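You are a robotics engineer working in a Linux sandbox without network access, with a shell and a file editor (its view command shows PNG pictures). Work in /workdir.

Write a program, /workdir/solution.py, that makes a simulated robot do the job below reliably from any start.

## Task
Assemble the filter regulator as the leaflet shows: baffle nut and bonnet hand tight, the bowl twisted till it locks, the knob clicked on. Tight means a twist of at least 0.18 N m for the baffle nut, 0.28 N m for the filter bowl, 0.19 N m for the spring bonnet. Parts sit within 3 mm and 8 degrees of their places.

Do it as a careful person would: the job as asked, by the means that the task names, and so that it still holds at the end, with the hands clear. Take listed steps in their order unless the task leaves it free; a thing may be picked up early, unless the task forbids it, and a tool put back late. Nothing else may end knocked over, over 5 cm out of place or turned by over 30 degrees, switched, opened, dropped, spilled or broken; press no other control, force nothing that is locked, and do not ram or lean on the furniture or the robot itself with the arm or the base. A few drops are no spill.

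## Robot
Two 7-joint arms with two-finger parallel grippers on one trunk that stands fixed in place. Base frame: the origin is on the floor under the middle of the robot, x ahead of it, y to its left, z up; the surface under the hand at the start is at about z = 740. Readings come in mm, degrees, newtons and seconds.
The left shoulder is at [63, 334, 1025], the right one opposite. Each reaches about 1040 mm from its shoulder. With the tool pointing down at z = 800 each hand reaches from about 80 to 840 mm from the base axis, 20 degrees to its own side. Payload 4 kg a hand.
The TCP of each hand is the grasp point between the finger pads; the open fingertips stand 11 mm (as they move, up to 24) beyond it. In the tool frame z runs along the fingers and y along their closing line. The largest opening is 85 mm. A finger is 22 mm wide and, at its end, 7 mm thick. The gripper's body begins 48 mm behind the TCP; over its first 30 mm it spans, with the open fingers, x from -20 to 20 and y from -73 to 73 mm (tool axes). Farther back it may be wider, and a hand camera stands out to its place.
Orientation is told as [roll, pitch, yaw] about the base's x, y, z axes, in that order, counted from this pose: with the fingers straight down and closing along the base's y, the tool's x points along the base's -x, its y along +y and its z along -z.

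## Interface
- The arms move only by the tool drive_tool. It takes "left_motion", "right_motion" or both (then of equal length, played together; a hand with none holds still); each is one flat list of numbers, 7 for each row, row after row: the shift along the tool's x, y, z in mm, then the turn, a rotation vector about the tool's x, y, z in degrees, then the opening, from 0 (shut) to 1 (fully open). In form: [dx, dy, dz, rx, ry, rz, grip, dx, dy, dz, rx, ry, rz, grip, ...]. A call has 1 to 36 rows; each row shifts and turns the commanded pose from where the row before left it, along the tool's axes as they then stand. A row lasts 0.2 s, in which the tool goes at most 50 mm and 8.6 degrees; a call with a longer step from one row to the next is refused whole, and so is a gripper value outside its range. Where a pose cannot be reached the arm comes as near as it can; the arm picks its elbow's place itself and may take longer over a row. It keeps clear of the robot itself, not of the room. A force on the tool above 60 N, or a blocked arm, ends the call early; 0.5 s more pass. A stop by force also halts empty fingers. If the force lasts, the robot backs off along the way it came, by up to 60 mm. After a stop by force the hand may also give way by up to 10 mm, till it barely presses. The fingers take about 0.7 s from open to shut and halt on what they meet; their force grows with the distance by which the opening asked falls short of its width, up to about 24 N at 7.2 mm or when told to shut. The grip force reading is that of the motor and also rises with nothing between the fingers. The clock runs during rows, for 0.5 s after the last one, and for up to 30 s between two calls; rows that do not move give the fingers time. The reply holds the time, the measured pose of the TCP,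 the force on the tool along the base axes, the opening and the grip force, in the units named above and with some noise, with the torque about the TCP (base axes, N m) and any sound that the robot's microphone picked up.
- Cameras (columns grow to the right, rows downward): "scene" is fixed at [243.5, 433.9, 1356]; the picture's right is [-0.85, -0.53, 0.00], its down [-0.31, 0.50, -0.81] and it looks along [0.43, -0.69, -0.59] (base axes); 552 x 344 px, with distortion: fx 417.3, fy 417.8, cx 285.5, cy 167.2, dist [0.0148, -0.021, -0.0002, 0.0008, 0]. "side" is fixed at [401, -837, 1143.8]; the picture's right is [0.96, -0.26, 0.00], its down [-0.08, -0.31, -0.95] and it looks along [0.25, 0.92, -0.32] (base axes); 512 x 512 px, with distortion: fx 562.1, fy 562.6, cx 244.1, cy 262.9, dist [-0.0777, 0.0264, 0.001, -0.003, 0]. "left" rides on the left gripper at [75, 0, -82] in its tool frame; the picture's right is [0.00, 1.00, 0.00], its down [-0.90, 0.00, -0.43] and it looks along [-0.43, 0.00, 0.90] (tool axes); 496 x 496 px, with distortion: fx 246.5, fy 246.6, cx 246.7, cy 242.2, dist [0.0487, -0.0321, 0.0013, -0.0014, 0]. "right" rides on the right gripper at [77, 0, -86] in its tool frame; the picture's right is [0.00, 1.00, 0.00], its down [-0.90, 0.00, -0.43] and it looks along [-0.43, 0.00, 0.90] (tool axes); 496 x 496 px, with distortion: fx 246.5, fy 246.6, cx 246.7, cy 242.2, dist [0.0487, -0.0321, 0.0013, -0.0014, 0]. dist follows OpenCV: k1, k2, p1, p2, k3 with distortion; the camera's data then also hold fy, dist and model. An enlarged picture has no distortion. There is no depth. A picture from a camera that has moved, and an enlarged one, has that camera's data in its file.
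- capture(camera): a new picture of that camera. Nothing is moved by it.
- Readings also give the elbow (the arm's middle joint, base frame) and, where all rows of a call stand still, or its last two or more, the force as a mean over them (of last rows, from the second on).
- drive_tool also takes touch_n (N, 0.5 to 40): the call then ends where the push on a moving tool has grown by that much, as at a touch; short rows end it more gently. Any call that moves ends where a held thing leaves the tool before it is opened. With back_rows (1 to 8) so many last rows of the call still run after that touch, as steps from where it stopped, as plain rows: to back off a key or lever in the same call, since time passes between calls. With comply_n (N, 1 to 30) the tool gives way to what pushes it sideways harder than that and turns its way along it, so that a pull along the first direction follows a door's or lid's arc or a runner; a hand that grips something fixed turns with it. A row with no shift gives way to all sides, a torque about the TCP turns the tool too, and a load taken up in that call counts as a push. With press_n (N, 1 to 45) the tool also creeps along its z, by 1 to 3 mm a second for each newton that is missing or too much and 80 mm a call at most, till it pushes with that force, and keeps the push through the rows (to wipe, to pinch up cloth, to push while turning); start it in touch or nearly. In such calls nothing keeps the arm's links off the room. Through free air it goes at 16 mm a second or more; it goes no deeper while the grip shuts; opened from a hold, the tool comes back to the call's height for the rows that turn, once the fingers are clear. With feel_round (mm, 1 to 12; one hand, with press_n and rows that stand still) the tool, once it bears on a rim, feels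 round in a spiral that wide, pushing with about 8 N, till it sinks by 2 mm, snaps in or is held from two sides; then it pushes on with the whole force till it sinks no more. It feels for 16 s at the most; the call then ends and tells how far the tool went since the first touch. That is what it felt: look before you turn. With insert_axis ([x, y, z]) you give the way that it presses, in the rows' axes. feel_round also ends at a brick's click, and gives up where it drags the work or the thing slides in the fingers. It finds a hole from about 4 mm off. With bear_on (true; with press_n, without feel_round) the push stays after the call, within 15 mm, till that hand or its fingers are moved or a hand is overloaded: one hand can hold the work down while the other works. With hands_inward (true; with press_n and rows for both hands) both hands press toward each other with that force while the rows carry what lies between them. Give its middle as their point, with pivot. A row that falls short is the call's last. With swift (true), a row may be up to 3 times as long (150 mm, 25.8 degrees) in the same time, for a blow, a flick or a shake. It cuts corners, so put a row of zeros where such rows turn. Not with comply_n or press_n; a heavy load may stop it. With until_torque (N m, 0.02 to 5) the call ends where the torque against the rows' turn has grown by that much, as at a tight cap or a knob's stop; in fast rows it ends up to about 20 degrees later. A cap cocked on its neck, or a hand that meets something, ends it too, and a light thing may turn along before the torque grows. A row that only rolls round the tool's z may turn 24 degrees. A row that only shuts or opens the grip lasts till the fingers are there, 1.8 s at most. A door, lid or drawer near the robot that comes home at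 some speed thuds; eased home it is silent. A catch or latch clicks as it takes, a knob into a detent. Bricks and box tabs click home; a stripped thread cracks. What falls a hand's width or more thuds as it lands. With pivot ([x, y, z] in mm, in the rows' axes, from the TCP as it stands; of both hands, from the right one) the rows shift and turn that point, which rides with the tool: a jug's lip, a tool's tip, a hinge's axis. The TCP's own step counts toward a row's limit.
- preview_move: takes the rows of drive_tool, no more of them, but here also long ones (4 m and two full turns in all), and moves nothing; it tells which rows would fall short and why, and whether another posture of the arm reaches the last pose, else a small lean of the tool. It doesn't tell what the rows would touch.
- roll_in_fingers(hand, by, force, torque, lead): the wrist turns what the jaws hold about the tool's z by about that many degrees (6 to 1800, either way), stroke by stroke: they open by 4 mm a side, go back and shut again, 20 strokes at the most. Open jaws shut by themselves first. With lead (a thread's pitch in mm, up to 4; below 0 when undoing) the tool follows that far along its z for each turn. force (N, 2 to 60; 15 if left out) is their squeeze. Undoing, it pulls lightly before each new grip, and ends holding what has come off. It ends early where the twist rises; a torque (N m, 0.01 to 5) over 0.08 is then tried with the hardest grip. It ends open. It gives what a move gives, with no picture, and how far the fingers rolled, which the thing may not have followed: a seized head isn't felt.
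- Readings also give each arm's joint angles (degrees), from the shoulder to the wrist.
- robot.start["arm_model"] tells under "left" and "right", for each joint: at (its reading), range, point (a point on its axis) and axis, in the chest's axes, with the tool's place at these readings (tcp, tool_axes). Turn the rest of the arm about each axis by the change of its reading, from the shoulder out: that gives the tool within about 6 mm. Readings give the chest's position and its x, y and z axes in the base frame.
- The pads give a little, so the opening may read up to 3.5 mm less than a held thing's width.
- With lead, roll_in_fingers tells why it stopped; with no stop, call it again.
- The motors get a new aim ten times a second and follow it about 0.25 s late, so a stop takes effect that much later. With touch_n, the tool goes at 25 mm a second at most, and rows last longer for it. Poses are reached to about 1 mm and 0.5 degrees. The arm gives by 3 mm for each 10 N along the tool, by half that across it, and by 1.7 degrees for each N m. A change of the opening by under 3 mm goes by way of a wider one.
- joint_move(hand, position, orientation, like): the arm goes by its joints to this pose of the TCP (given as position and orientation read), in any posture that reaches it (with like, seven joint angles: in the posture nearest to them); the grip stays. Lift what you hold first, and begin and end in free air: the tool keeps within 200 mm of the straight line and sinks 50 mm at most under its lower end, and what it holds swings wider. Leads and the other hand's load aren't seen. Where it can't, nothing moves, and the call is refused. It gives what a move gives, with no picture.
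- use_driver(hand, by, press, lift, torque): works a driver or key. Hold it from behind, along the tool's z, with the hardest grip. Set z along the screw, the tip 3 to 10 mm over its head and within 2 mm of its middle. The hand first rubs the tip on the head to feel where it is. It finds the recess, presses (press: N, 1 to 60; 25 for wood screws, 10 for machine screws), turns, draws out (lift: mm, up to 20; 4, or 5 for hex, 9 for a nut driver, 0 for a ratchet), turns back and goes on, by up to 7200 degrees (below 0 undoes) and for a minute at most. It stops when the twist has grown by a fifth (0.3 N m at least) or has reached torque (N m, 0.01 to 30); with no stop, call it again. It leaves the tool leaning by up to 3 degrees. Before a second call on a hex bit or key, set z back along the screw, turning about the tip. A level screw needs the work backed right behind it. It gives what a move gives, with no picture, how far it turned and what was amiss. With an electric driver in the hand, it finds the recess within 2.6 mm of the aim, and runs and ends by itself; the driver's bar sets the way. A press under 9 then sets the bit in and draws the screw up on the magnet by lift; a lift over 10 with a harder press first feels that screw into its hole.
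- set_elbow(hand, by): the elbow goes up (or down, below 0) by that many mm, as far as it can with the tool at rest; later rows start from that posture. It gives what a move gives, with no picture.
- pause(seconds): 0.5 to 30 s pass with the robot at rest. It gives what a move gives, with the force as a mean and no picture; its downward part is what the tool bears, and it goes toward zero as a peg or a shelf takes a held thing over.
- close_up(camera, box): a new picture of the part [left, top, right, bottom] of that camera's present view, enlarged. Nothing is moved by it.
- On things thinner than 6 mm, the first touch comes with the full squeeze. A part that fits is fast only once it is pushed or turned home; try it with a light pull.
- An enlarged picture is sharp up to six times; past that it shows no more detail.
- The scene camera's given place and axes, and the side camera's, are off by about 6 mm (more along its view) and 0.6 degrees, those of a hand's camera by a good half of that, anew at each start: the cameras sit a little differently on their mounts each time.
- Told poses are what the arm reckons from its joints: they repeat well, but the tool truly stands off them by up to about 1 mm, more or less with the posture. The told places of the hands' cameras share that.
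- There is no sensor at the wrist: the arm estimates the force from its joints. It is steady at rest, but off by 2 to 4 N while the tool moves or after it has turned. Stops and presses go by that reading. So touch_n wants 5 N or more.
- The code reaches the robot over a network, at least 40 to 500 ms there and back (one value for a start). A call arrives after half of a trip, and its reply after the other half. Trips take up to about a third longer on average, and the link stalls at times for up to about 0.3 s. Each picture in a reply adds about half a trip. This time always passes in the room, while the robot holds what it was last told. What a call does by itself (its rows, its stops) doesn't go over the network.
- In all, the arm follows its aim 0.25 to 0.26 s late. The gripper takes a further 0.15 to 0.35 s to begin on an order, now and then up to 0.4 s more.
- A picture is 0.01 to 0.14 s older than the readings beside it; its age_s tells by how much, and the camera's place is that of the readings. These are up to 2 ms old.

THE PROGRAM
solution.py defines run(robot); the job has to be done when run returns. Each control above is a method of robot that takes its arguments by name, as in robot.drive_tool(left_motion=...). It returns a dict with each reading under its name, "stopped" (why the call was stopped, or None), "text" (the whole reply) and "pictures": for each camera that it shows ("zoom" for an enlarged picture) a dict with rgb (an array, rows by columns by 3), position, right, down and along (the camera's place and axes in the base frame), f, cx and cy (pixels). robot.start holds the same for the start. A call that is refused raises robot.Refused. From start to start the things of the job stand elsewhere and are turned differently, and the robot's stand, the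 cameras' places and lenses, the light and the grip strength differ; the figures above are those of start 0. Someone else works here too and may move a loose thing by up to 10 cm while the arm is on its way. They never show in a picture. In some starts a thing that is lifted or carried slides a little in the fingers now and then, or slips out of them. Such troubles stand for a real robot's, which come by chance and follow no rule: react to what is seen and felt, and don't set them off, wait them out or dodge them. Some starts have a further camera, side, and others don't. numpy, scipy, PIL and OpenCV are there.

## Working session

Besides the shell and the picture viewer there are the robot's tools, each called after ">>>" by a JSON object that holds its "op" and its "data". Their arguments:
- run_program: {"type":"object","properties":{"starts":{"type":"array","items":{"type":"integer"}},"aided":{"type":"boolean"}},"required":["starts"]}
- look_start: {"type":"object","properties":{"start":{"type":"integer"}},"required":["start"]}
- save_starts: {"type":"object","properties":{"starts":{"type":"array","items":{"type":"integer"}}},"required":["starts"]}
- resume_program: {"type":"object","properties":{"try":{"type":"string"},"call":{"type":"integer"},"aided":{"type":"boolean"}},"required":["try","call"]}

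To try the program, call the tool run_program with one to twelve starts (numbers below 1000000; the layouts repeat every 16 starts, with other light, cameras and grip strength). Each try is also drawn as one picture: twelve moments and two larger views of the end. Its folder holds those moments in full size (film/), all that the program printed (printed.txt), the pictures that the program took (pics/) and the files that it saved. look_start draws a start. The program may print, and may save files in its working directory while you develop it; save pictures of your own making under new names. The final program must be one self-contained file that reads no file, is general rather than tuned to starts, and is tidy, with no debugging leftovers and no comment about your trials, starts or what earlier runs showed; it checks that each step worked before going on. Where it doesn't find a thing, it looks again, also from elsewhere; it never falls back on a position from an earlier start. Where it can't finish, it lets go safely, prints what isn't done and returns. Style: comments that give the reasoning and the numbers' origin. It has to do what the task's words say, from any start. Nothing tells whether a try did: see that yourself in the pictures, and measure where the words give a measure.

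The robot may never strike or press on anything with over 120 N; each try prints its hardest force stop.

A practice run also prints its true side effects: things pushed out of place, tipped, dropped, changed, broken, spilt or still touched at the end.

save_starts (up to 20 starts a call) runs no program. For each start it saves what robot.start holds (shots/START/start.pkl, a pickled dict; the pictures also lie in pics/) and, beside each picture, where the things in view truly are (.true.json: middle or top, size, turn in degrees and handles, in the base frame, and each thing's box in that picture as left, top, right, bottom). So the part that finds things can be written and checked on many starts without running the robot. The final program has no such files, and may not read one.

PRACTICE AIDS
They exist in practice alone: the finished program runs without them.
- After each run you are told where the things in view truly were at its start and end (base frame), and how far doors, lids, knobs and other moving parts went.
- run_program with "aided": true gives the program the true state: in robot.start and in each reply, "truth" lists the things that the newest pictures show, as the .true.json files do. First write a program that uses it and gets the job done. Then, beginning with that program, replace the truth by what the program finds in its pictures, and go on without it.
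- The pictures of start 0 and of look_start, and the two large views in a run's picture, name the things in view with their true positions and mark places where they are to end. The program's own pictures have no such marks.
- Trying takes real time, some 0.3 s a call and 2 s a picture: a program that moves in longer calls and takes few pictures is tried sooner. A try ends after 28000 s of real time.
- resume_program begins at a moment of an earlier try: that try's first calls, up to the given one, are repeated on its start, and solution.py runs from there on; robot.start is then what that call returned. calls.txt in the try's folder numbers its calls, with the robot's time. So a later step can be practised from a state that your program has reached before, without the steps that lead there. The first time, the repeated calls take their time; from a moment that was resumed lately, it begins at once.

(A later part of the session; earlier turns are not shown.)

View /workdir/pics/scenes.png

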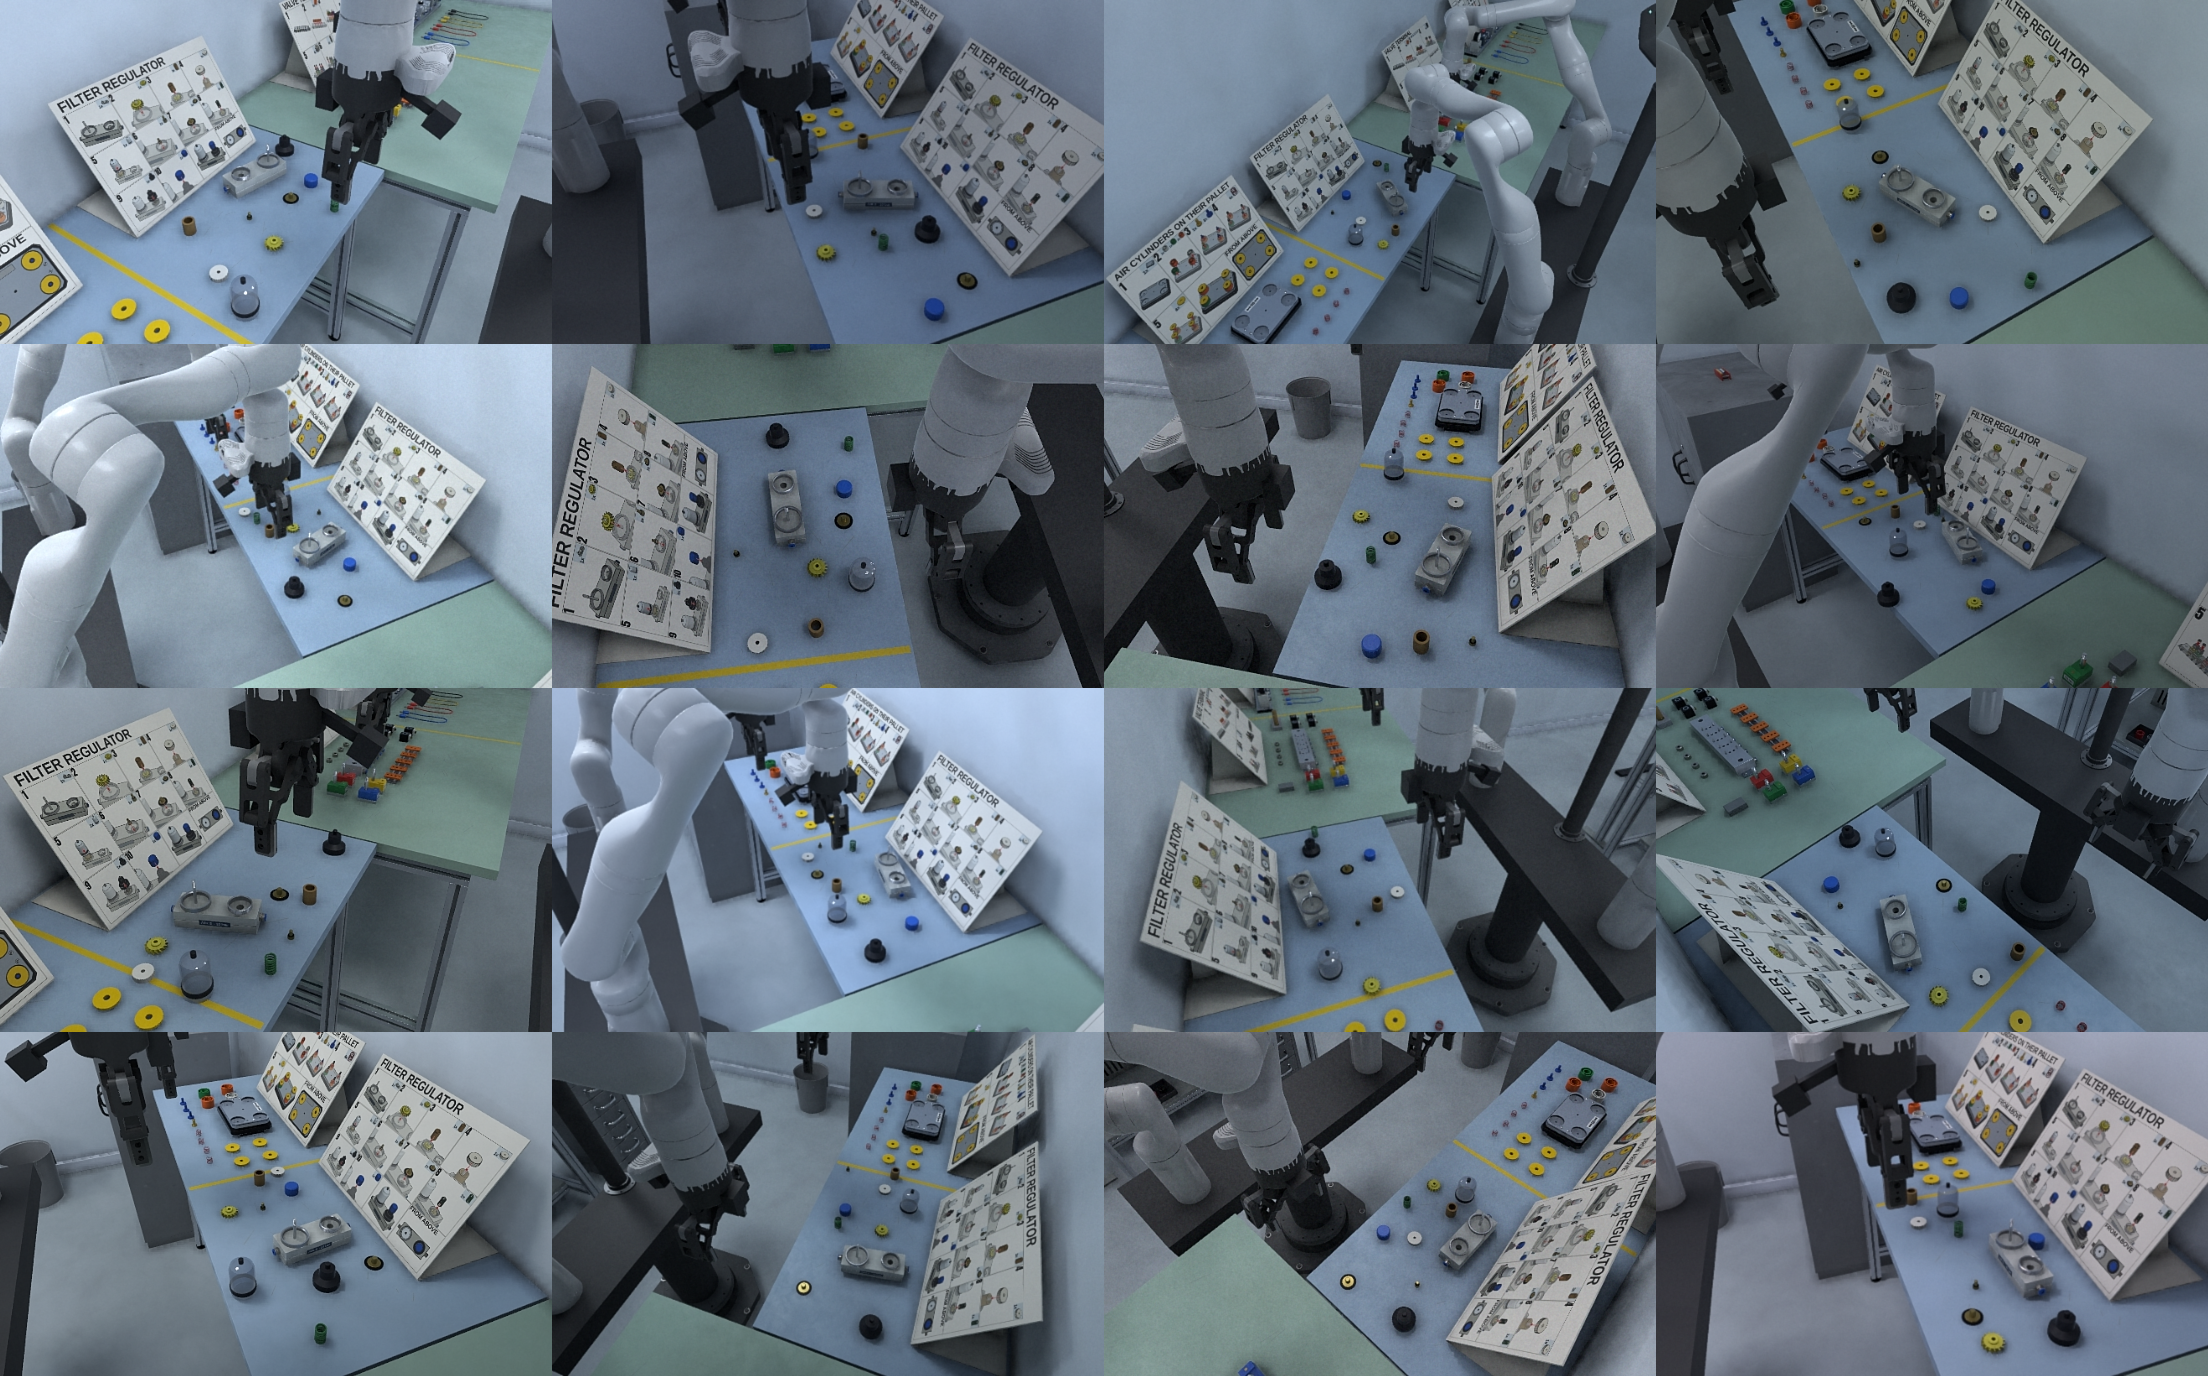

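```bash
cd /workdir; cat > solution.py <<'E'
import numpy as np
from PIL import Image
def run(robot):
    def cu(cam, box, name):
        r = robot.close_up(camera=cam, box=box)
        p = r['pictures']
        print(name, {k:{a:(b if a!='rgb' else b.shape) for a,b in v.items()} for k,v in p.items()}, r['text'])
        Image.fromarray(p['zoom']['rgb']).save(name+'.png')
    cu('scene',[40,30,260,240],'leaf_all')
    cu('scene',[45,60,150,165],'leaf_a')
    cu('scene',[125,35,230,140],'leaf_b')
    cu('scene',[80,130,185,235],'leaf_c')
    cu('scene',[155,95,260,200],'leaf_d')
    cu('side',[295,320,385,410],'head')
    cu('side',[340,370,430,460],'bonnet')
    cu('side',[170,340,290,430],'parts')
    cu('side',[145,255,235,355],'parts2')
    cu('side',[240,285,320,365],'parts3')
E
```

```text
(no output)
```

>>> {"op": "run_program", "data": {"starts": [0]}}

```text
start 0: the program ran to its end; ended at 8 s after 10 calls; force stops 0; side effects: none; picture: runs/002_start0/film.png
truly, at the start (base frame, mm): regulator head middle [708.0, -194.0, 783.0], turned 72.0 degrees; swirl ring middle [558.0, -44.0, 746.0], turned -140.0 degrees; filter element middle [725.0, 16.0, 756.0], turned -125.0 degrees; valve poppet middle [644.0, -79.0, 749.0], turned 94.0 degrees; diaphragm middle [602.0, -181.0, 748.0], turned -178.0 degrees; range spring middle [502.0, -199.0, 756.0], turned -37.0 degrees; baffle nut middle [603.0, 73.0, 745.0], turned -170.0 degrees; filter bowl middle [518.0, 106.0, 781.0], turned -92.0 degrees; spring bonnet middle [713.0, -334.0, 765.0], turned -100.0 degrees; setting knob middle [589.0, -251.0, 751.0], turned 164.0 degrees; switching valve middle [545.0, -598.0, 773.0], turned -90.0 degrees; switching valve middle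 [633.0, -598.0, 773.0], turned -90.0 degrees; coil spring middle [538.0, 250.0, 747.0], turned 120.0 degrees; switching valve middle [545.0, -662.0, 773.0], turned -90.0 degrees; switching valve middle [633.0, -662.0, 773.0], turned -90.0 degrees; cylinder cap middle [614.0, 216.0, 744.0], turned -55.0 degrees
truly, at the end (base frame, mm): regulator head middle [708.0, -194.0, 783.0], turned 72.0 degrees; swirl ring middle [558.0, -44.0, 746.0], turned -140.0 degrees; filter element middle [725.0, 16.0, 756.0], turned -125.0 degrees; valve poppet middle [644.0, -79.0, 749.0], turned 94.0 degrees; diaphragm middle [602.0, -181.0, 748.0], turned -178.0 degrees; range spring middle [502.0, -199.0, 756.0], turned -37.0 degrees; baffle nut middle [603.0, 73.0, 745.0], turned -170.0 degrees; filter bowl middle [518.0, 106.0, 781.0], turned -92.0 degrees; spring bonnet middle [713.0, -334.0, 765.0], turned -100.0 degrees; setting knob middle [589.0, -251.0, 751.0], turned 164.0 degrees; switching valve middle [545.0, -598.0, 773.0], turned -90.0 degrees; switching valve middle [633.0, -598.0, 773.0], turned -90.0 degrees; coil spring middle [538.0, 250.0, 747.0], turned 120.0 degrees; switching valve middle [545.0, -662.0, 773.0], turned -90.0 degrees; switching valve middle [633.0, -662.0, 773.0], turned -90.0 degrees; cylinder cap middle [614.0, 216.0, 744.0], turned -55.0 degrees
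 'right': array([-0.8502, -0.5265,  0.    ]), 'down': array([-0.3101,  0.5008, -0.8081]), 'along': array([ 0.4254, -0.6871, -0.589 ]), 'f': 1380.7, 'cx': 632.9, 'cy': 436.1, 'age_s': 0.042, 'rgb': (347, 552, 3)}} 3.31 times; it has an f, cx and cy of its own
leaf_c {'zoom': {'position': array([ 243.5,  433.9, 1356. ]), 'right': array([-0.8502, -0.5265,  0.    ]), 'down': array([-0.3101,  0.5008, -0.8081]), 'along': array([ 0.4254, -0.6871, -0.589 ]), 'f': 1380.7, 'cx': 781.7, 'cy': 122.7, 'age_s': 0.036, 'rgb': (347, 552, 3)}} 3.31 times; it has an f, cx and cy of its own
leaf_d {'zoom': {'position': array([ 243.5,  433.9, 1356. ]), 'right': array([-0.8502, -0.5265,  0.    ]), 'down': array([-0.3101,  0.5008, -0.8081]), 'along': array([ 0.4254, -0.6871, -0.589 ]), 'f': 1379.6, 'cx': 533.6, 'cy': 238.2, 'age_s': 0.046, 'rgb': (347, 552, 3)}} 3.31 times; it has an f, cx and cy of its own
head {'zoom': {'position': array([ 401. , -837. , 1143.8]), 'right': array([ 0.9649, -0.2625,  0.    ]), 'down': array([-0.0831, -0.3056, -0.9485]), 'along': array([ 0.249 ,  0.9153, -0.3167]), 'f': 3139.8, 'cx': -285.0, 'cy': -318.5, 'age_s': 0.025, 'rgb': (512, 512, 3)}} 5.59 times; it has an f, cx and cy of its own
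bonnet {'zoom': {'position': array([ 401. , -837. , 1143.8]), 'right': array([ 0.9649, -0.2625,  0.    ]), 'down': array([-0.0831, -0.3056, -0.9485]), 'along': array([ 0.249 ,  0.9153, -0.3167]), 'f': 3086.7, 'cx': -530.4, 'cy': -590.0, 'age_s': 0.023, 'rgb': (512, 512, 3)}} 5.49 times; it has an f, cx and cy of its own
parts {'zoom': {'position': array([ 401. , -837. , 1143.8]), 'right': array([ 0.9649, -0.2625,  0.    ]), 'down': array([-0.0831, -0.3056, -0.9485]), 'along': array([ 0.249 ,  0.9153, -0.3167]), 'f': 2383.4, 'cx': 315.3, 'cy': -263.9, 'age_s': 0.037, 'rgb': (512, 512, 3)}} 4.24 times; it has an f, cx and cy of its own
parts2 {'zoom': {'position': array([ 401. , -837. , 1143.8]), 'right': array([ 0.9649, -0.2625,  0.    ]), 'down': array([-0.0831, -0.3056, -0.9485]), 'along': array([ 0.249 ,  0.9153, -0.3167]), 'f': 2873.4, 'cx': 532.9, 'cy': 40.2, 'age_s': 0.024, 'rgb': (512, 512, 3)}} 5.11 times; it has an f, cx and cy of its own
parts3 {'zoom': {'position': array([ 401. , -837. , 1143.8]), 'right': array([ 0.9649, -0.2625,  0.    ]), 'down': array([-0.0831, -0.3056, -0.9485]), 'along': array([ 0.249 ,  0.9153, -0.3167]), 'f': 3577.6, 'cx': 26.1, 'cy': -140.3, 'age_s': 0.031, 'rgb': (512, 512, 3)}} 6.36 times; it has an f, cx and cy of its own
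```

```bash
cd /workdir; ls -R runs | head -60; cat > mont.py <<'E'
import sys
from PIL import Image, ImageDraw
def mont(out, files, cols=3, scale=1.0):
    ims=[Image.open(f).convert('RGB') for f in files]
    ims=[i.resize((int(i.width*scale),int(i.height*scale)),Image.LANCZOS) if scale!=1 else i for i in ims]
    W=max(i.width for i in ims);H=max(i.height for i in ims)
    rows=(len(ims)+cols-1)//cols
    M=Image.new('RGB',(W*cols,H*rows))
    d=ImageDraw.Draw(M)
    for k,i in enumerate(ims):
        M.paste(i,((k%cols)*W,(k//cols)*H))
        d.text(((k%cols)*W+3,(k//cols)*H+3),files[k].split('/')[-1],fill=(255,255,0))
    M.save(out)
if __name__=='__main__':
    mont(sys.argv[1],sys.argv[4:],int(sys.argv[2]),float(sys.argv[3]))
E
R=runs/002_start0; python3 mont.py pics/m1.png 2 1.5 $R/leaf_[abcd].png; python3 mont.py pics/m2.png 3 1 $R/head.png $R/bonnet.png $R/parts*.png
```

```text
runs:
002_start0

runs/002_start0:
bonnet.png
calls.txt
film
film.png
head.png
leaf_a.png
leaf_all.png
leaf_b.png
leaf_c.png
leaf_d.png
parts.png
parts2.png
parts3.png
pics
printed.txt
solution.py

runs/002_start0/film:
00_0s.png
01_0s.png
02_0s.png
03_5s.png
04_5s.png
05_5s.png
06_5s.png
07_5s.png
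08_5s.png
09_8s.png
10_8s.png
11_8s.png

runs/002_start0/pics:
000_left.json
000_left.png
000_right.json
000_right.png
000_scene.json
000_scene.png
000_side.json
000_side.png
001_zoom.json
001_zoom.png
002_zoom.json
002_zoom.png
003_zoom.json
003_zoom.png
004_zoom.json
004_zoom.png
005_zoom.json
005_zoom.png
006_zoom.json
006_zoom.png
007_zoom.json
007_zoom.png
008_zoom.json
008_zoom.png
```

View /workdir/pics/m1.png

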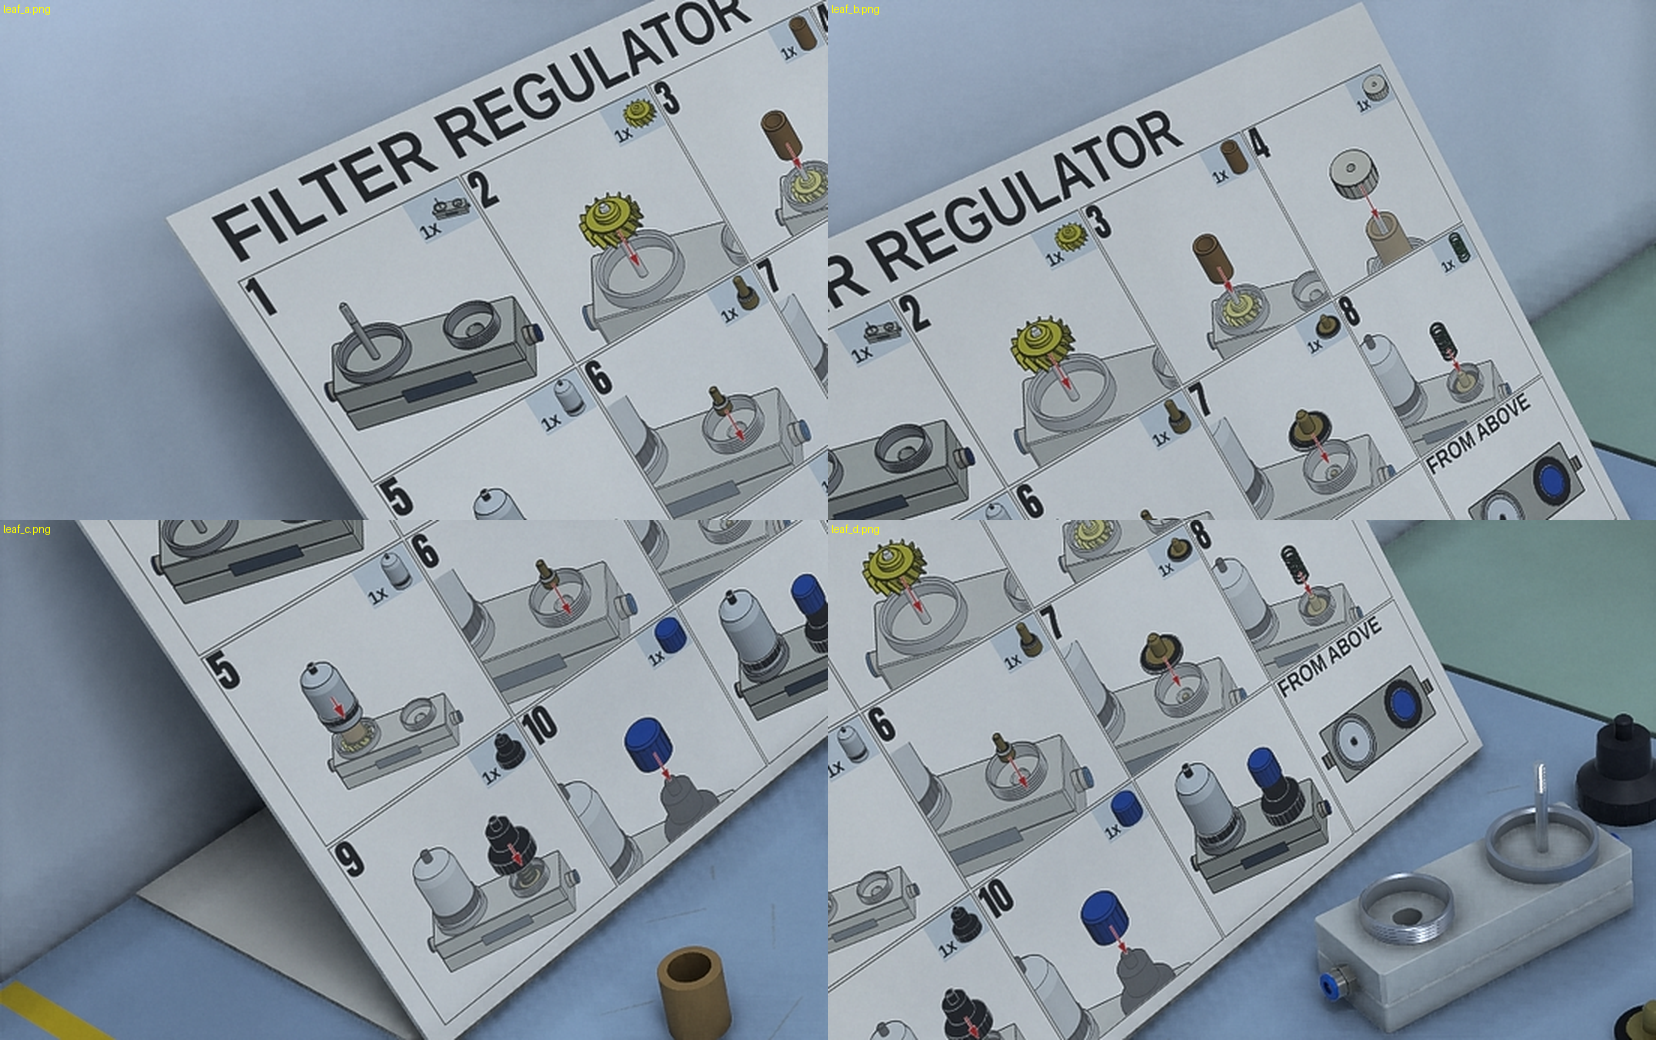

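View /workdir/pics/m2.png

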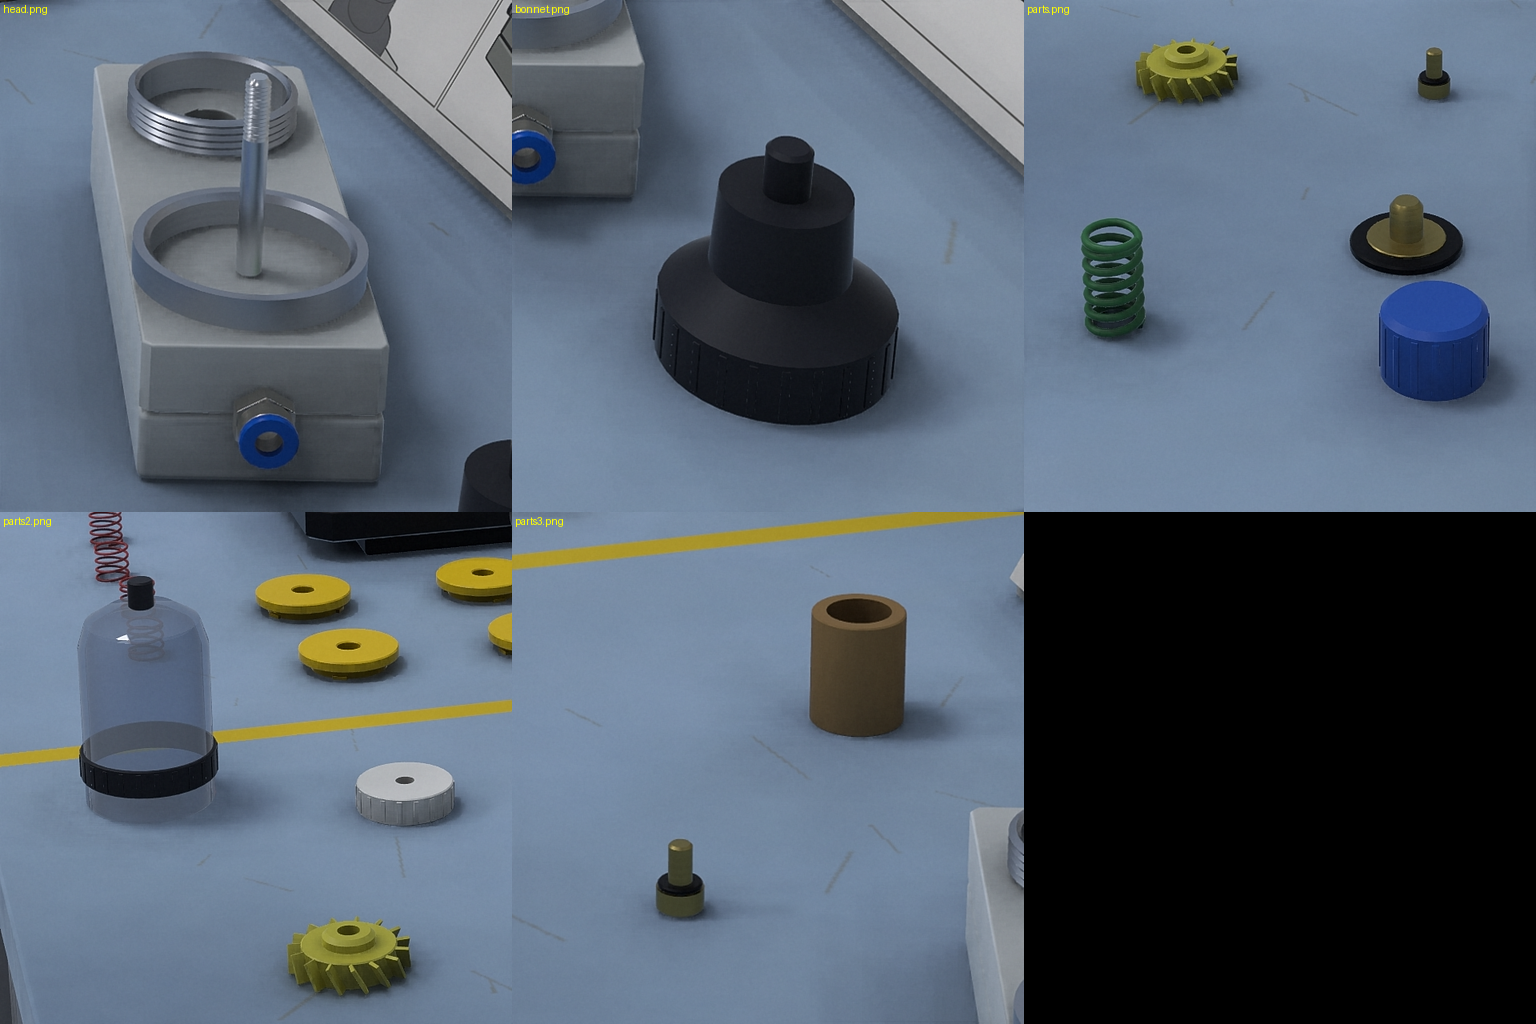

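```bash
cd /workdir; mkdir -p dev; cat > dev/base.py <<'E'
import numpy as np, time, pickle
from PIL import Image
from scipy.spatial.transform import Rotation as Rot
R0 = np.diag([-1., 1., -1.])
def rot(yaw=0., pitch=0., roll=0.):
    return Rot.from_euler('xyz', [roll, pitch, yaw], degrees=True).as_matrix() @ R0
class Bot:
    def __init__(s, robot):
        s.r = robot; s.last = dict(robot.start); s.grip = {'left':1.,'right':1.}; s.shots={}
    def call(s, name, **kw):
        r = getattr(s.r, name)(**kw)
        s.last.update({k:v for k,v in r.items()})
        return r
    def pose(s, h):
        o = s.last[h+'_orientation']
        return np.array(s.last[h+'_position'], float), rot(o[2], o[1], o[0])
    def rows(s, p, R, p1, R1, g, step=40., turn=8.):
        rv = Rot.from_matrix(R.T @ R1).as_rotvec(degrees=True)
        if np.hypot(rv[0], rv[1]) < 1e-6: turn = 20
        n = max(1, int(np.ceil(max(np.linalg.norm(p1-p)/step, np.linalg.norm(rv)/turn))))
        out = []; dR = Rot.from_rotvec(rv/n, degrees=True).as_matrix(); Rk = R
        for k in range(n):
            out.append(list(Rk.T @ (p1-p)/n) + list(rv/n) + [g]); Rk = Rk @ dR
        return out
    def drive(s, h, rows, **kw):
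        for i in range(0, len(rows), 36):
            r = s.call('drive_tool', **{h+'_motion': [float(v) for row in rows[i:i+36] for v in row]}, **kw)
            if r['stopped']: break
        return r
    def go(s, h, p1, R1=None, width=None, step=40., hold=0, **kw):
        p, R = s.pose(h)
        if R1 is None: R1 = R
        if width is not None: s.grip[h] = width/85.
        rows = s.rows(p, R, np.array(p1, float), R1, s.grip[h], step)
        rows += [[0]*6+[s.grip[h]]]*hold
        return s.drive(h, rows, **kw)
    def show(s, h, tag=''):
        l = s.last
        print(tag, 't', l['time_s'], l[h+'_position'], l[h+'_orientation'], 'F', l[h+'_wrist_force'], 'T', l[h+'_torque'], 'w', l[h+'_width'], 'g', l[h+'_grip_force'], l['stopped'])
    def keep(s, name, pic, h):
        Image.fromarray(pic['rgb']).save(name+'.png')
        d = {k:v for k,v in pic.items()}
        d['tool'] = s.pose(h); d['width']=s.last[h+'_width']
        pickle.dump(d, open(name+'.pkl','wb'))
def truth(r):
    return {t['name']:t for t in r['truth']}
E
cat > dev/t1.py <<'E'
def run(robot):
    b = Bot(robot)
    print([a for a in dir(robot) if not a.startswith('_')])
    print(type(robot.start['truth']), str(robot.start['truth'])[:400])
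    h='right'
    t0=time.time()
    r=b.go(h,[650,-200,920],rot(0)); print(time.time()-t0, r.keys(), list(r['pictures'])); print(r['text'])
    for k in range(3):
        r=b.go(h,[650,-200,920],rot(0)); b.show(h)
    t0=time.time()
    r=b.call('capture',camera='right'); print(time.time()-t0, r.keys(), r['text'])
    b.keep('a',r['pictures']['right'],h)
    r=b.call('pause',seconds=0.5); print(r['text'])
    r=b.call('preview_move',right_motion=[0,0,0,0,0,170,1]); print(r['text'])
    r=b.call('preview_move',right_motion=[0,0,0,0,0,-170,1]); print(r['text'])
E
cat dev/base.py dev/t1.py > solution.py
```

```text
(no output)
```

>>> {"op": "run_program", "data": {"starts": [0], "aided": true}}

```text
start 0: the program ran to its end; ended at 8 s after 8 calls; force stops 0; side effects: none; picture: runs/003_start0/film.png
truly, at the start (base frame, mm): regulator head middle [708.0, -194.0, 783.0], turned 72.0 degrees; swirl ring middle [558.0, -44.0, 746.0], turned -140.0 degrees; filter element middle [725.0, 16.0, 756.0], turned -125.0 degrees; valve poppet middle [644.0, -79.0, 749.0], turned 94.0 degrees; diaphragm middle [602.0, -181.0, 748.0], turned -178.0 degrees; range spring middle [502.0, -199.0, 756.0], turned -37.0 degrees; baffle nut middle [603.0, 73.0, 745.0], turned -170.0 degrees; filter bowl middle [518.0, 106.0, 781.0], turned -92.0 degrees; spring bonnet middle [713.0, -334.0, 765.0], turned -100.0 degrees; setting knob middle [589.0, -251.0, 751.0], turned 164.0 degrees; switching valve middle [545.0, -598.0, 773.0], turned -90.0 degrees; switching valve middle [633.0, -598.0, 773.0], turned -90.0 degrees; coil spring middle [538.0, 250.0, 747.0], turned 120.0 degrees; switching valve middle [545.0, -662.0, 773.0], turned -90.0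 degrees; switching valve middle [633.0, -662.0, 773.0], turned -90.0 degrees; cylinder cap middle [614.0, 216.0, 744.0], turned -55.0 degrees
truly, at the end (base frame, mm): regulator head middle [708.0, -194.0, 783.0], turned 72.0 degrees; swirl ring middle [558.0, -44.0, 746.0], turned -140.0 degrees; filter element middle [725.0, 16.0, 756.0], turned -125.0 degrees; valve poppet middle [644.0, -79.0, 749.0], turned 94.0 degrees; diaphragm middle [602.0, -181.0, 748.0], turned -178.0 degrees; range spring middle [502.0, -199.0, 756.0], turned -37.0 degrees; baffle nut middle [603.0, 73.0, 745.0], turned -170.0 degrees; filter bowl middle [518.0, 106.0, 781.0], turned -92.0 degrees; spring bonnet middle [713.0, -334.0, 765.0], turned -100.0 degrees; setting knob middle [589.0, -251.0, 751.0], turned 164.0 degrees; regulator leaflet middle [898.0, -122.0, 873.0], turned -90.0 degrees; coil spring middle [538.0, 250.0, 747.0], turned 120.0 degrees; cylinder cap middle [614.0, 216.0, 744.0], turned -55.0 degrees; coil spring middle [542.0, 300.0, 747.0], turned 50.0 degrees
'time_s', 'left_position', 'left_orientation', 'left_wrist_force', 'left_torque', 'left_width', 'left_grip_force', 'left_joint angles', 'left_elbow', 'right_position', 'right_orientation', 'right_wrist_force', 'right_torque', 'right_width', 'right_grip_force', 'right_joint angles', 'right_elbow', "right joints allow a turn about the tool's z of", 'chest position', 'chest axes', 'truth', 'pictures']) []
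time_s: 1.8
left_position: [374.0, 42.7, 1048.7]
left_orientation: [0.0, 0.0, 0.1]
left_wrist_force: [0.6, -0.3, -0.3]
left_torque: [0.08, 0.07, -0.01]
left_width: 85.2
left_grip_force: 0.0
left_joint angles: [39.1, 16.6, -4.4, 86.3, 1.3, 77.1, 136.3]
left_elbow: [156.1, 258.9, 1428.0]
right_position: [650.1, -200.7, 919.5]
right_orientation: [-0.1, 0.2, -0.1]
right_wrist_force: [2.0, 1.3, -0.2]
right_torque: [-0.29, 0.12, -0.03]
right_width: 85.2
right_grip_force: 0.0
right_joint angles: [-8.4, 56.2, -54.7, 58.7, 43.1, 83.2, 143.6]
right_elbow: [402.1, -389.0, 1262.9]
right joints allow a turn about the tool's z of: [360.0, -40.0]
chest position: [-0.1, -0.0, 1024.7]
chest axes: [[1.0, 0.0001, 0.0], [-0.0001, 1.0, 0.0], [0.0, 0.0, 1.0]]
 t 2.9 [649.1, -199.5, 921.2] [0.0, -0.1, -0.1] F [1.9, 0.5, 0.3] T [-0.1, 0.2, -0.04] w 85.2 g 0.0 None
 t 4.0 [650.7, -199.7, 919.7] [0.0, -0.1, -0.1] F [0.5, 0.2, 0.3] T [-0.09, -0.01, -0.1] w 85.2 g 0.0 None
 t 5.1 [649.7, -200.3, 920.2] [0.0, -0.1, 0.4] F [1.4, 1.2, 0.1] T [-0.22, 0.18, -0.09] w 85.2 g 0.1 None
1.6820449829101562 dict_keys(['stopped', 'text', 'taken', 'truth', 'pictures']) taken
time_s: 7.3
left_position: [373.9, 42.5, 1048.7]
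left_orientation: [0.0, 0.0, 0.1]
left_wrist_force: [0.5, -1.9, -0.4]
left_mean force: [0.5, -2.08, -0.2]
left_torque: [0.28, 0.07, 0.01]
left_width: 85.2
left_grip_force: 0.1
left_joint angles: [39.1, 16.6, -4.4, 86.3, 1.3, 77.1, 136.3]
left_elbow: [156.1, 258.9, 1428.0]
right_position: [649.7, -200.3, 920.2]
right_orientation: [0.0, -0.1, 0.4]
right_wrist_force: [1.9, 1.1, -0.3]
right_mean force: [1.76, 1.23, -0.27]
right_torque: [-0.24, 0.25, -0.07]
right_width: 85.2
right_grip_force: 0.0
right_joint angles: [-8.7, 56.1, -54.9, 59.2, 43.2, 82.8, 144.0]
right_elbow: [401.2, -390.0, 1264.0]
chest position: [-0.1, -0.0, 1024.7]
chest axes: [[1.0, 0.0, 0.0], [0.0, 1.0, 0.0], [0.0, 0.0, 1.0]]
every row is in reach
right hand would fall short: row 1 (row 1: joint 7 at its end (1 is at the shoulder); short by 0.0 mm and 125.0 degrees; another posture of the arm reaches the last pose)
```

```bash
cd /workdir; cat >> dev/base.py <<'E'
def project(pic, P):
    P = np.atleast_2d(P) - pic['position']
    z = P @ pic['along']; x = P @ pic['right']/z; y = P @ pic['down']/z
    if 'dist' in pic:
        k1,k2,p1,p2,k3 = pic['dist']; r2 = x*x+y*y; g = 1+r2*(k1+r2*(k2+r2*k3))
        x, y = x*g+2*p1*x*y+p2*(r2+2*x*x), y*g+p1*(r2+2*y*y)+2*p2*x*y
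    return np.stack([pic['cx']+pic['f']*x, pic['cy']+pic.get('fy',pic['f'])*y], -1)
def camera_now(b, h):
    p0 = b.r.start['pictures'][h]; o = b.r.start[h+'_orientation']; R_0 = rot(o[2],o[1],o[0]); t0=np.array(b.r.start[h+'_position'])
    p, R = b.pose(h); Q = R @ R_0.T
    c = {k:v for k,v in p0.items() if k!='rgb'}
    c['position'] = p + Q @ (p0['position']-t0)
    for k in ('right','down','along'): c[k] = Q @ p0[k]
    return c
def zoom(b, h, P, radius, name=None):
    c = camera_now(b, h); u, v = project(c, np.array(P,float))[0]
    half = max(41, c['f']*radius/((np.array(P)-c['position']) @ c['along']))
    box = [int(max(0,u-half)), int(max(0,v-half)), int(min(496,u+half)), int(min(496,v+half))]
    pic = b.call('close_up', camera=h, box=box)['pictures']['zoom']
    if name: b.keep(name, pic, h)
    return pic
E
cat > dev/t2.py <<'E'
def run(robot):
    b = Bot(robot); T = truth(robot.start); h='right'
    b.go(h,[650,-200,920],rot(0)); b.show(h)
    for row in [[0,0,0]]*2+[[0.2,0,0]]*4+[[-0.2,0,0]]*4+[[0,0.3,0]]*3+[[0,0,0.3]]*3+[[0,0,10],[0,0,-10]]*2:
        b.drive(h,[row+[0,0,0,1]]); b.show(h,str(row))
    H=np.array(T['regulator head']['centre']); a=np.radians(T['regulator head']['yaw']); u=np.array([np.cos(a),np.sin(a),0])
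    for k,yaw in enumerate([0,-60,-120,-180]):
        b.go(h,[H[0],H[1],880],rot(yaw)); b.show(h)
        b.keep(f'full{k}', b.call('capture',camera=h)['pictures'][h], h)
        zoom(b,h,H-42*u+[0,0,15],42,f'stud{k}')
        zoom(b,h,H+42*u,32,f'boss{k}')
    b.go(h,[H[0],H[1],880],rot(0))
    for n in ['spring bonnet','setting knob','diaphragm','range spring','valve poppet','swirl ring','filter element','baffle nut','filter bowl']:
        P=np.array(T[n]['centre'])
        if n=='filter bowl': b.go(h,b.pose(h)[0]+[0,0,20])
        b.go(h,[P[0],P[1],880],rot(0))
        b.go(h,[P[0],P[1],T[n]['foot_top_z'][1]+35],rot(0))
        zoom(b,h,P,max(T[n]['size'])*0.7,n.split()[-1]+'_'+n[0])
        b.go(h,[P[0],P[1],880],rot(0))
E
cat dev/base.py dev/t2.py > solution.py
```

```text
(no output)
```

>>> {"op": "run_program", "data": {"starts": [0], "aided": true}}

```text
start 0: the program ran to its end; ended at 101 s after 75 calls; force stops 0; side effects: none; picture: runs/004_start0/film.png
truly, at the start (base frame, mm): regulator head middle [708.0, -194.0, 783.0], turned 72.0 degrees; swirl ring middle [558.0, -44.0, 746.0], turned -140.0 degrees; filter element middle [725.0, 16.0, 756.0], turned -125.0 degrees; valve poppet middle [644.0, -79.0, 749.0], turned 94.0 degrees; diaphragm middle [602.0, -181.0, 748.0], turned -178.0 degrees; range spring middle [502.0, -199.0, 756.0], turned -37.0 degrees; baffle nut middle [603.0, 73.0, 745.0], turned -170.0 degrees; filter bowl middle [518.0, 106.0, 781.0], turned -92.0 degrees; spring bonnet middle [713.0, -334.0, 765.0], turned -100.0 degrees; setting knob middle [589.0, -251.0, 751.0], turned 164.0 degrees; switching valve middle [545.0, -598.0, 773.0], turned -90.0 degrees; switching valve middle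 [633.0, -598.0, 773.0], turned -90.0 degrees; coil spring middle [538.0, 250.0, 747.0], turned 120.0 degrees; switching valve middle [545.0, -662.0, 773.0], turned -90.0 degrees; switching valve middle [633.0, -662.0, 773.0], turned -90.0 degrees; cylinder cap middle [614.0, 216.0, 744.0], turned -55.0 degrees
truly, at the end (base frame, mm): regulator head middle [708.0, -194.0, 783.0], turned 72.0 degrees; swirl ring middle [558.0, -44.0, 746.0], turned -140.0 degrees; filter element middle [725.0, 16.0, 756.0], turned -125.0 degrees; valve poppet middle [644.0, -79.0, 749.0], turned 94.0 degrees; diaphragm middle [602.0, -181.0, 748.0], turned -178.0 degrees; range spring middle [502.0, -199.0, 756.0], turned -37.0 degrees; baffle nut middle [603.0, 73.0, 745.0], turned -170.0 degrees; filter bowl middle [518.0, 106.0, 781.0], turned -92.0 degrees; spring bonnet middle [713.0, -334.0, 765.0], turned -100.0 degrees; setting knob middle [589.0, -251.0, 751.0], turned 164.0 degrees; coil spring middle [538.0, 250.0, 747.0], turned 120.0 degrees; cylinder cap middle [614.0, 216.0, 744.0], turned -55.0 degrees; coil spring middle [542.0, 300.0, 747.0], turned 50.0 degrees; cylinder cap middle [610.0, 288.0, 744.0], turned -90.0 degrees; cylinder cap middle [692.0, 216.0, 744.0], turned 15.0 degrees; coil spring middle [538.0, 350.0, 747.0], turned -20.0 degrees
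, 0.12, -0.08] w 85.2 g 0.1 None
[0.2, 0, 0] t 6.2 [649.7, -200.2, 920.3] [0.0, -0.1, -0.1] F [1.6, 0.4, -0.5] T [-0.13, 0.17, -0.06] w 85.2 g 0.1 None
[0.2, 0, 0] t 7.3 [649.7, -200.2, 920.3] [0.0, -0.1, -0.1] F [1.9, 0.0, -0.4] T [-0.08, 0.21, -0.06] w 85.2 g 0.1 None
[0.2, 0, 0] t 8.4 [648.4, -200.0, 919.9] [0.0, -0.1, -0.1] F [1.1, 0.5, -0.2] T [-0.18, 0.11, -0.08] w 85.2 g 0.0 None
[-0.2, 0, 0] t 9.6 [648.4, -200.0, 919.9] [0.0, -0.1, -0.1] F [1.2, 0.8, -0.3] T [-0.23, 0.13, -0.08] w 85.2 g 0.0 None
[-0.2, 0, 0] t 10.7 [649.1, -200.1, 920.1] [0.0, 0.0, -0.1] F [1.3, 1.3, 0.7] T [-0.32, 0.04, -0.04] w 85.2 g 0.0 None
[-0.2, 0, 0] t 11.8 [649.2, -200.2, 920.4] [0.0, -0.1, -0.1] F [0.8, 1.4, 0.3] T [-0.35, -0.02, -0.06] w 85.2 g 0.1 None
[-0.2, 0, 0] t 13.0 [649.2, -200.2, 920.3] [0.0, -0.1, -0.1] F [0.7, 1.1, 0.1] T [-0.3, -0.03, -0.08] w 85.2 g 0.0 None
[0, 0.3, 0] t 14.2 [649.2, -200.2, 920.3] [0.0, -0.1, -0.1] F [0.5, 1.3, 0.3] T [-0.32, -0.07, -0.05] w 85.2 g 0.1 None
[0, 0.3, 0] t 15.3 [650.1, -199.7, 920.4] [0.0, -0.1, -0.1] F [-0.4, 1.5, -0.6] T [-0.33, -0.19, -0.1] w 85.2 g 0.2 None
[0, 0.3, 0] t 16.4 [650.1, -199.7, 920.5] [0.0, -0.1, -0.1] F [-0.6, 1.2, -0.6] T [-0.28, -0.23, -0.12] w 85.2 g 0.0 None
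[0, 0, 0.3] t 17.6 [650.1, -199.7, 920.4] [0.0, -0.1, -0.1] F [-0.9, 0.9, -0.8] T [-0.24, -0.27, -0.09] w 85.2 g 0.0 None
[0, 0, 0.3] t 18.9 [649.6, -198.8, 919.4] [0.0, -0.1, -0.1] F [0.5, 0.4, -0.5] T [-0.16, -0.15, -0.12] w 85.2 g 0.1 None
[0, 0, 0.3] t 20.0 [649.6, -198.8, 919.5] [0.0, -0.1, -0.1] F [0.9, 0.6, -0.2] T [-0.2, -0.1, -0.1] w 85.2 g 0.0 None
[0, 0, 10] t 21.1 [649.4, -198.9, 909.3] [0.0, 0.0, -0.1] F [0.7, 0.6, 2.5] T [-0.16, 0.14, -0.08] w 85.2 g 0.0 None
[0, 0, -10] t 22.2 [649.5, -199.1, 919.3] [0.1, -0.1, -0.1] F [1.8, 0.7, -0.7] T [-0.17, 0.23, -0.05] w 85.2 g 0.0 None
[0, 0, 10] t 23.4 [649.5, -199.0, 908.7] [0.0, 0.0, -0.1] F [0.4, 0.3, 2.3] T [-0.14, 0.05, -0.09] w 85.2 g 0.1 None
[0, 0, -10] t 24.6 [649.6, -198.9, 919.3] [0.1, -0.1, -0.1] F [0.8, 1.1, 0.1] T [-0.26, 0.14, -0.1] w 85.2 g 0.1 None
 t 25.9 [707.7, -194.4, 879.0] [0.1, 0.2, -0.1] F [1.0, 2.7, 0.8] T [-0.47, 0.12, -0.12] w 85.2 g 0.1 None
 t 30.7 [708.1, -193.3, 880.6] [-0.2, -0.1, -59.8] F [4.6, -2.5, 0.3] T [0.54, 0.59, -0.41] w 85.2 g 0.1 None
 t 35.6 [708.1, -194.9, 880.1] [0.1, 0.2, -120.2] F [3.5, -2.7, 3.0] T [0.74, 0.49, -0.64] w 85.2 g 0.0 None
 t 40.4 [708.4, -193.9, 880.0] [0.1, 0.1, -179.9] F [8.3, -2.6, 2.8] T [0.75, 1.01, -0.7] w 85.2 g 0.0 None
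```

```bash
cd /workdir; R=runs/004_start0; ls $R; python3 mont.py pics/m1.png 4 1 $R/full?.png $R/stud?.png $R/boss?.png; python3 mont.py pics/m2.png 3 1 $R/*_?.png
```

```text
bonnet_s.pkl
bonnet_s.png
boss0.pkl
boss0.png
boss1.pkl
boss1.png
boss2.pkl
boss2.png
boss3.pkl
boss3.png
bowl_f.pkl
bowl_f.png
calls.txt
diaphragm_d.pkl
diaphragm_d.png
element_f.pkl
element_f.png
film
film.png
full0.pkl
full0.png
full1.pkl
full1.png
full2.pkl
full2.png
full3.pkl
full3.png
knob_s.pkl
knob_s.png
nut_b.pkl
nut_b.png
pics
poppet_v.pkl
poppet_v.png
printed.txt
ring_s.pkl
ring_s.png
solution.py
spring_r.pkl
spring_r.png
stud0.pkl
stud0.png
stud1.pkl
stud1.png
stud2.pkl
stud2.png
stud3.pkl
stud3.png
```

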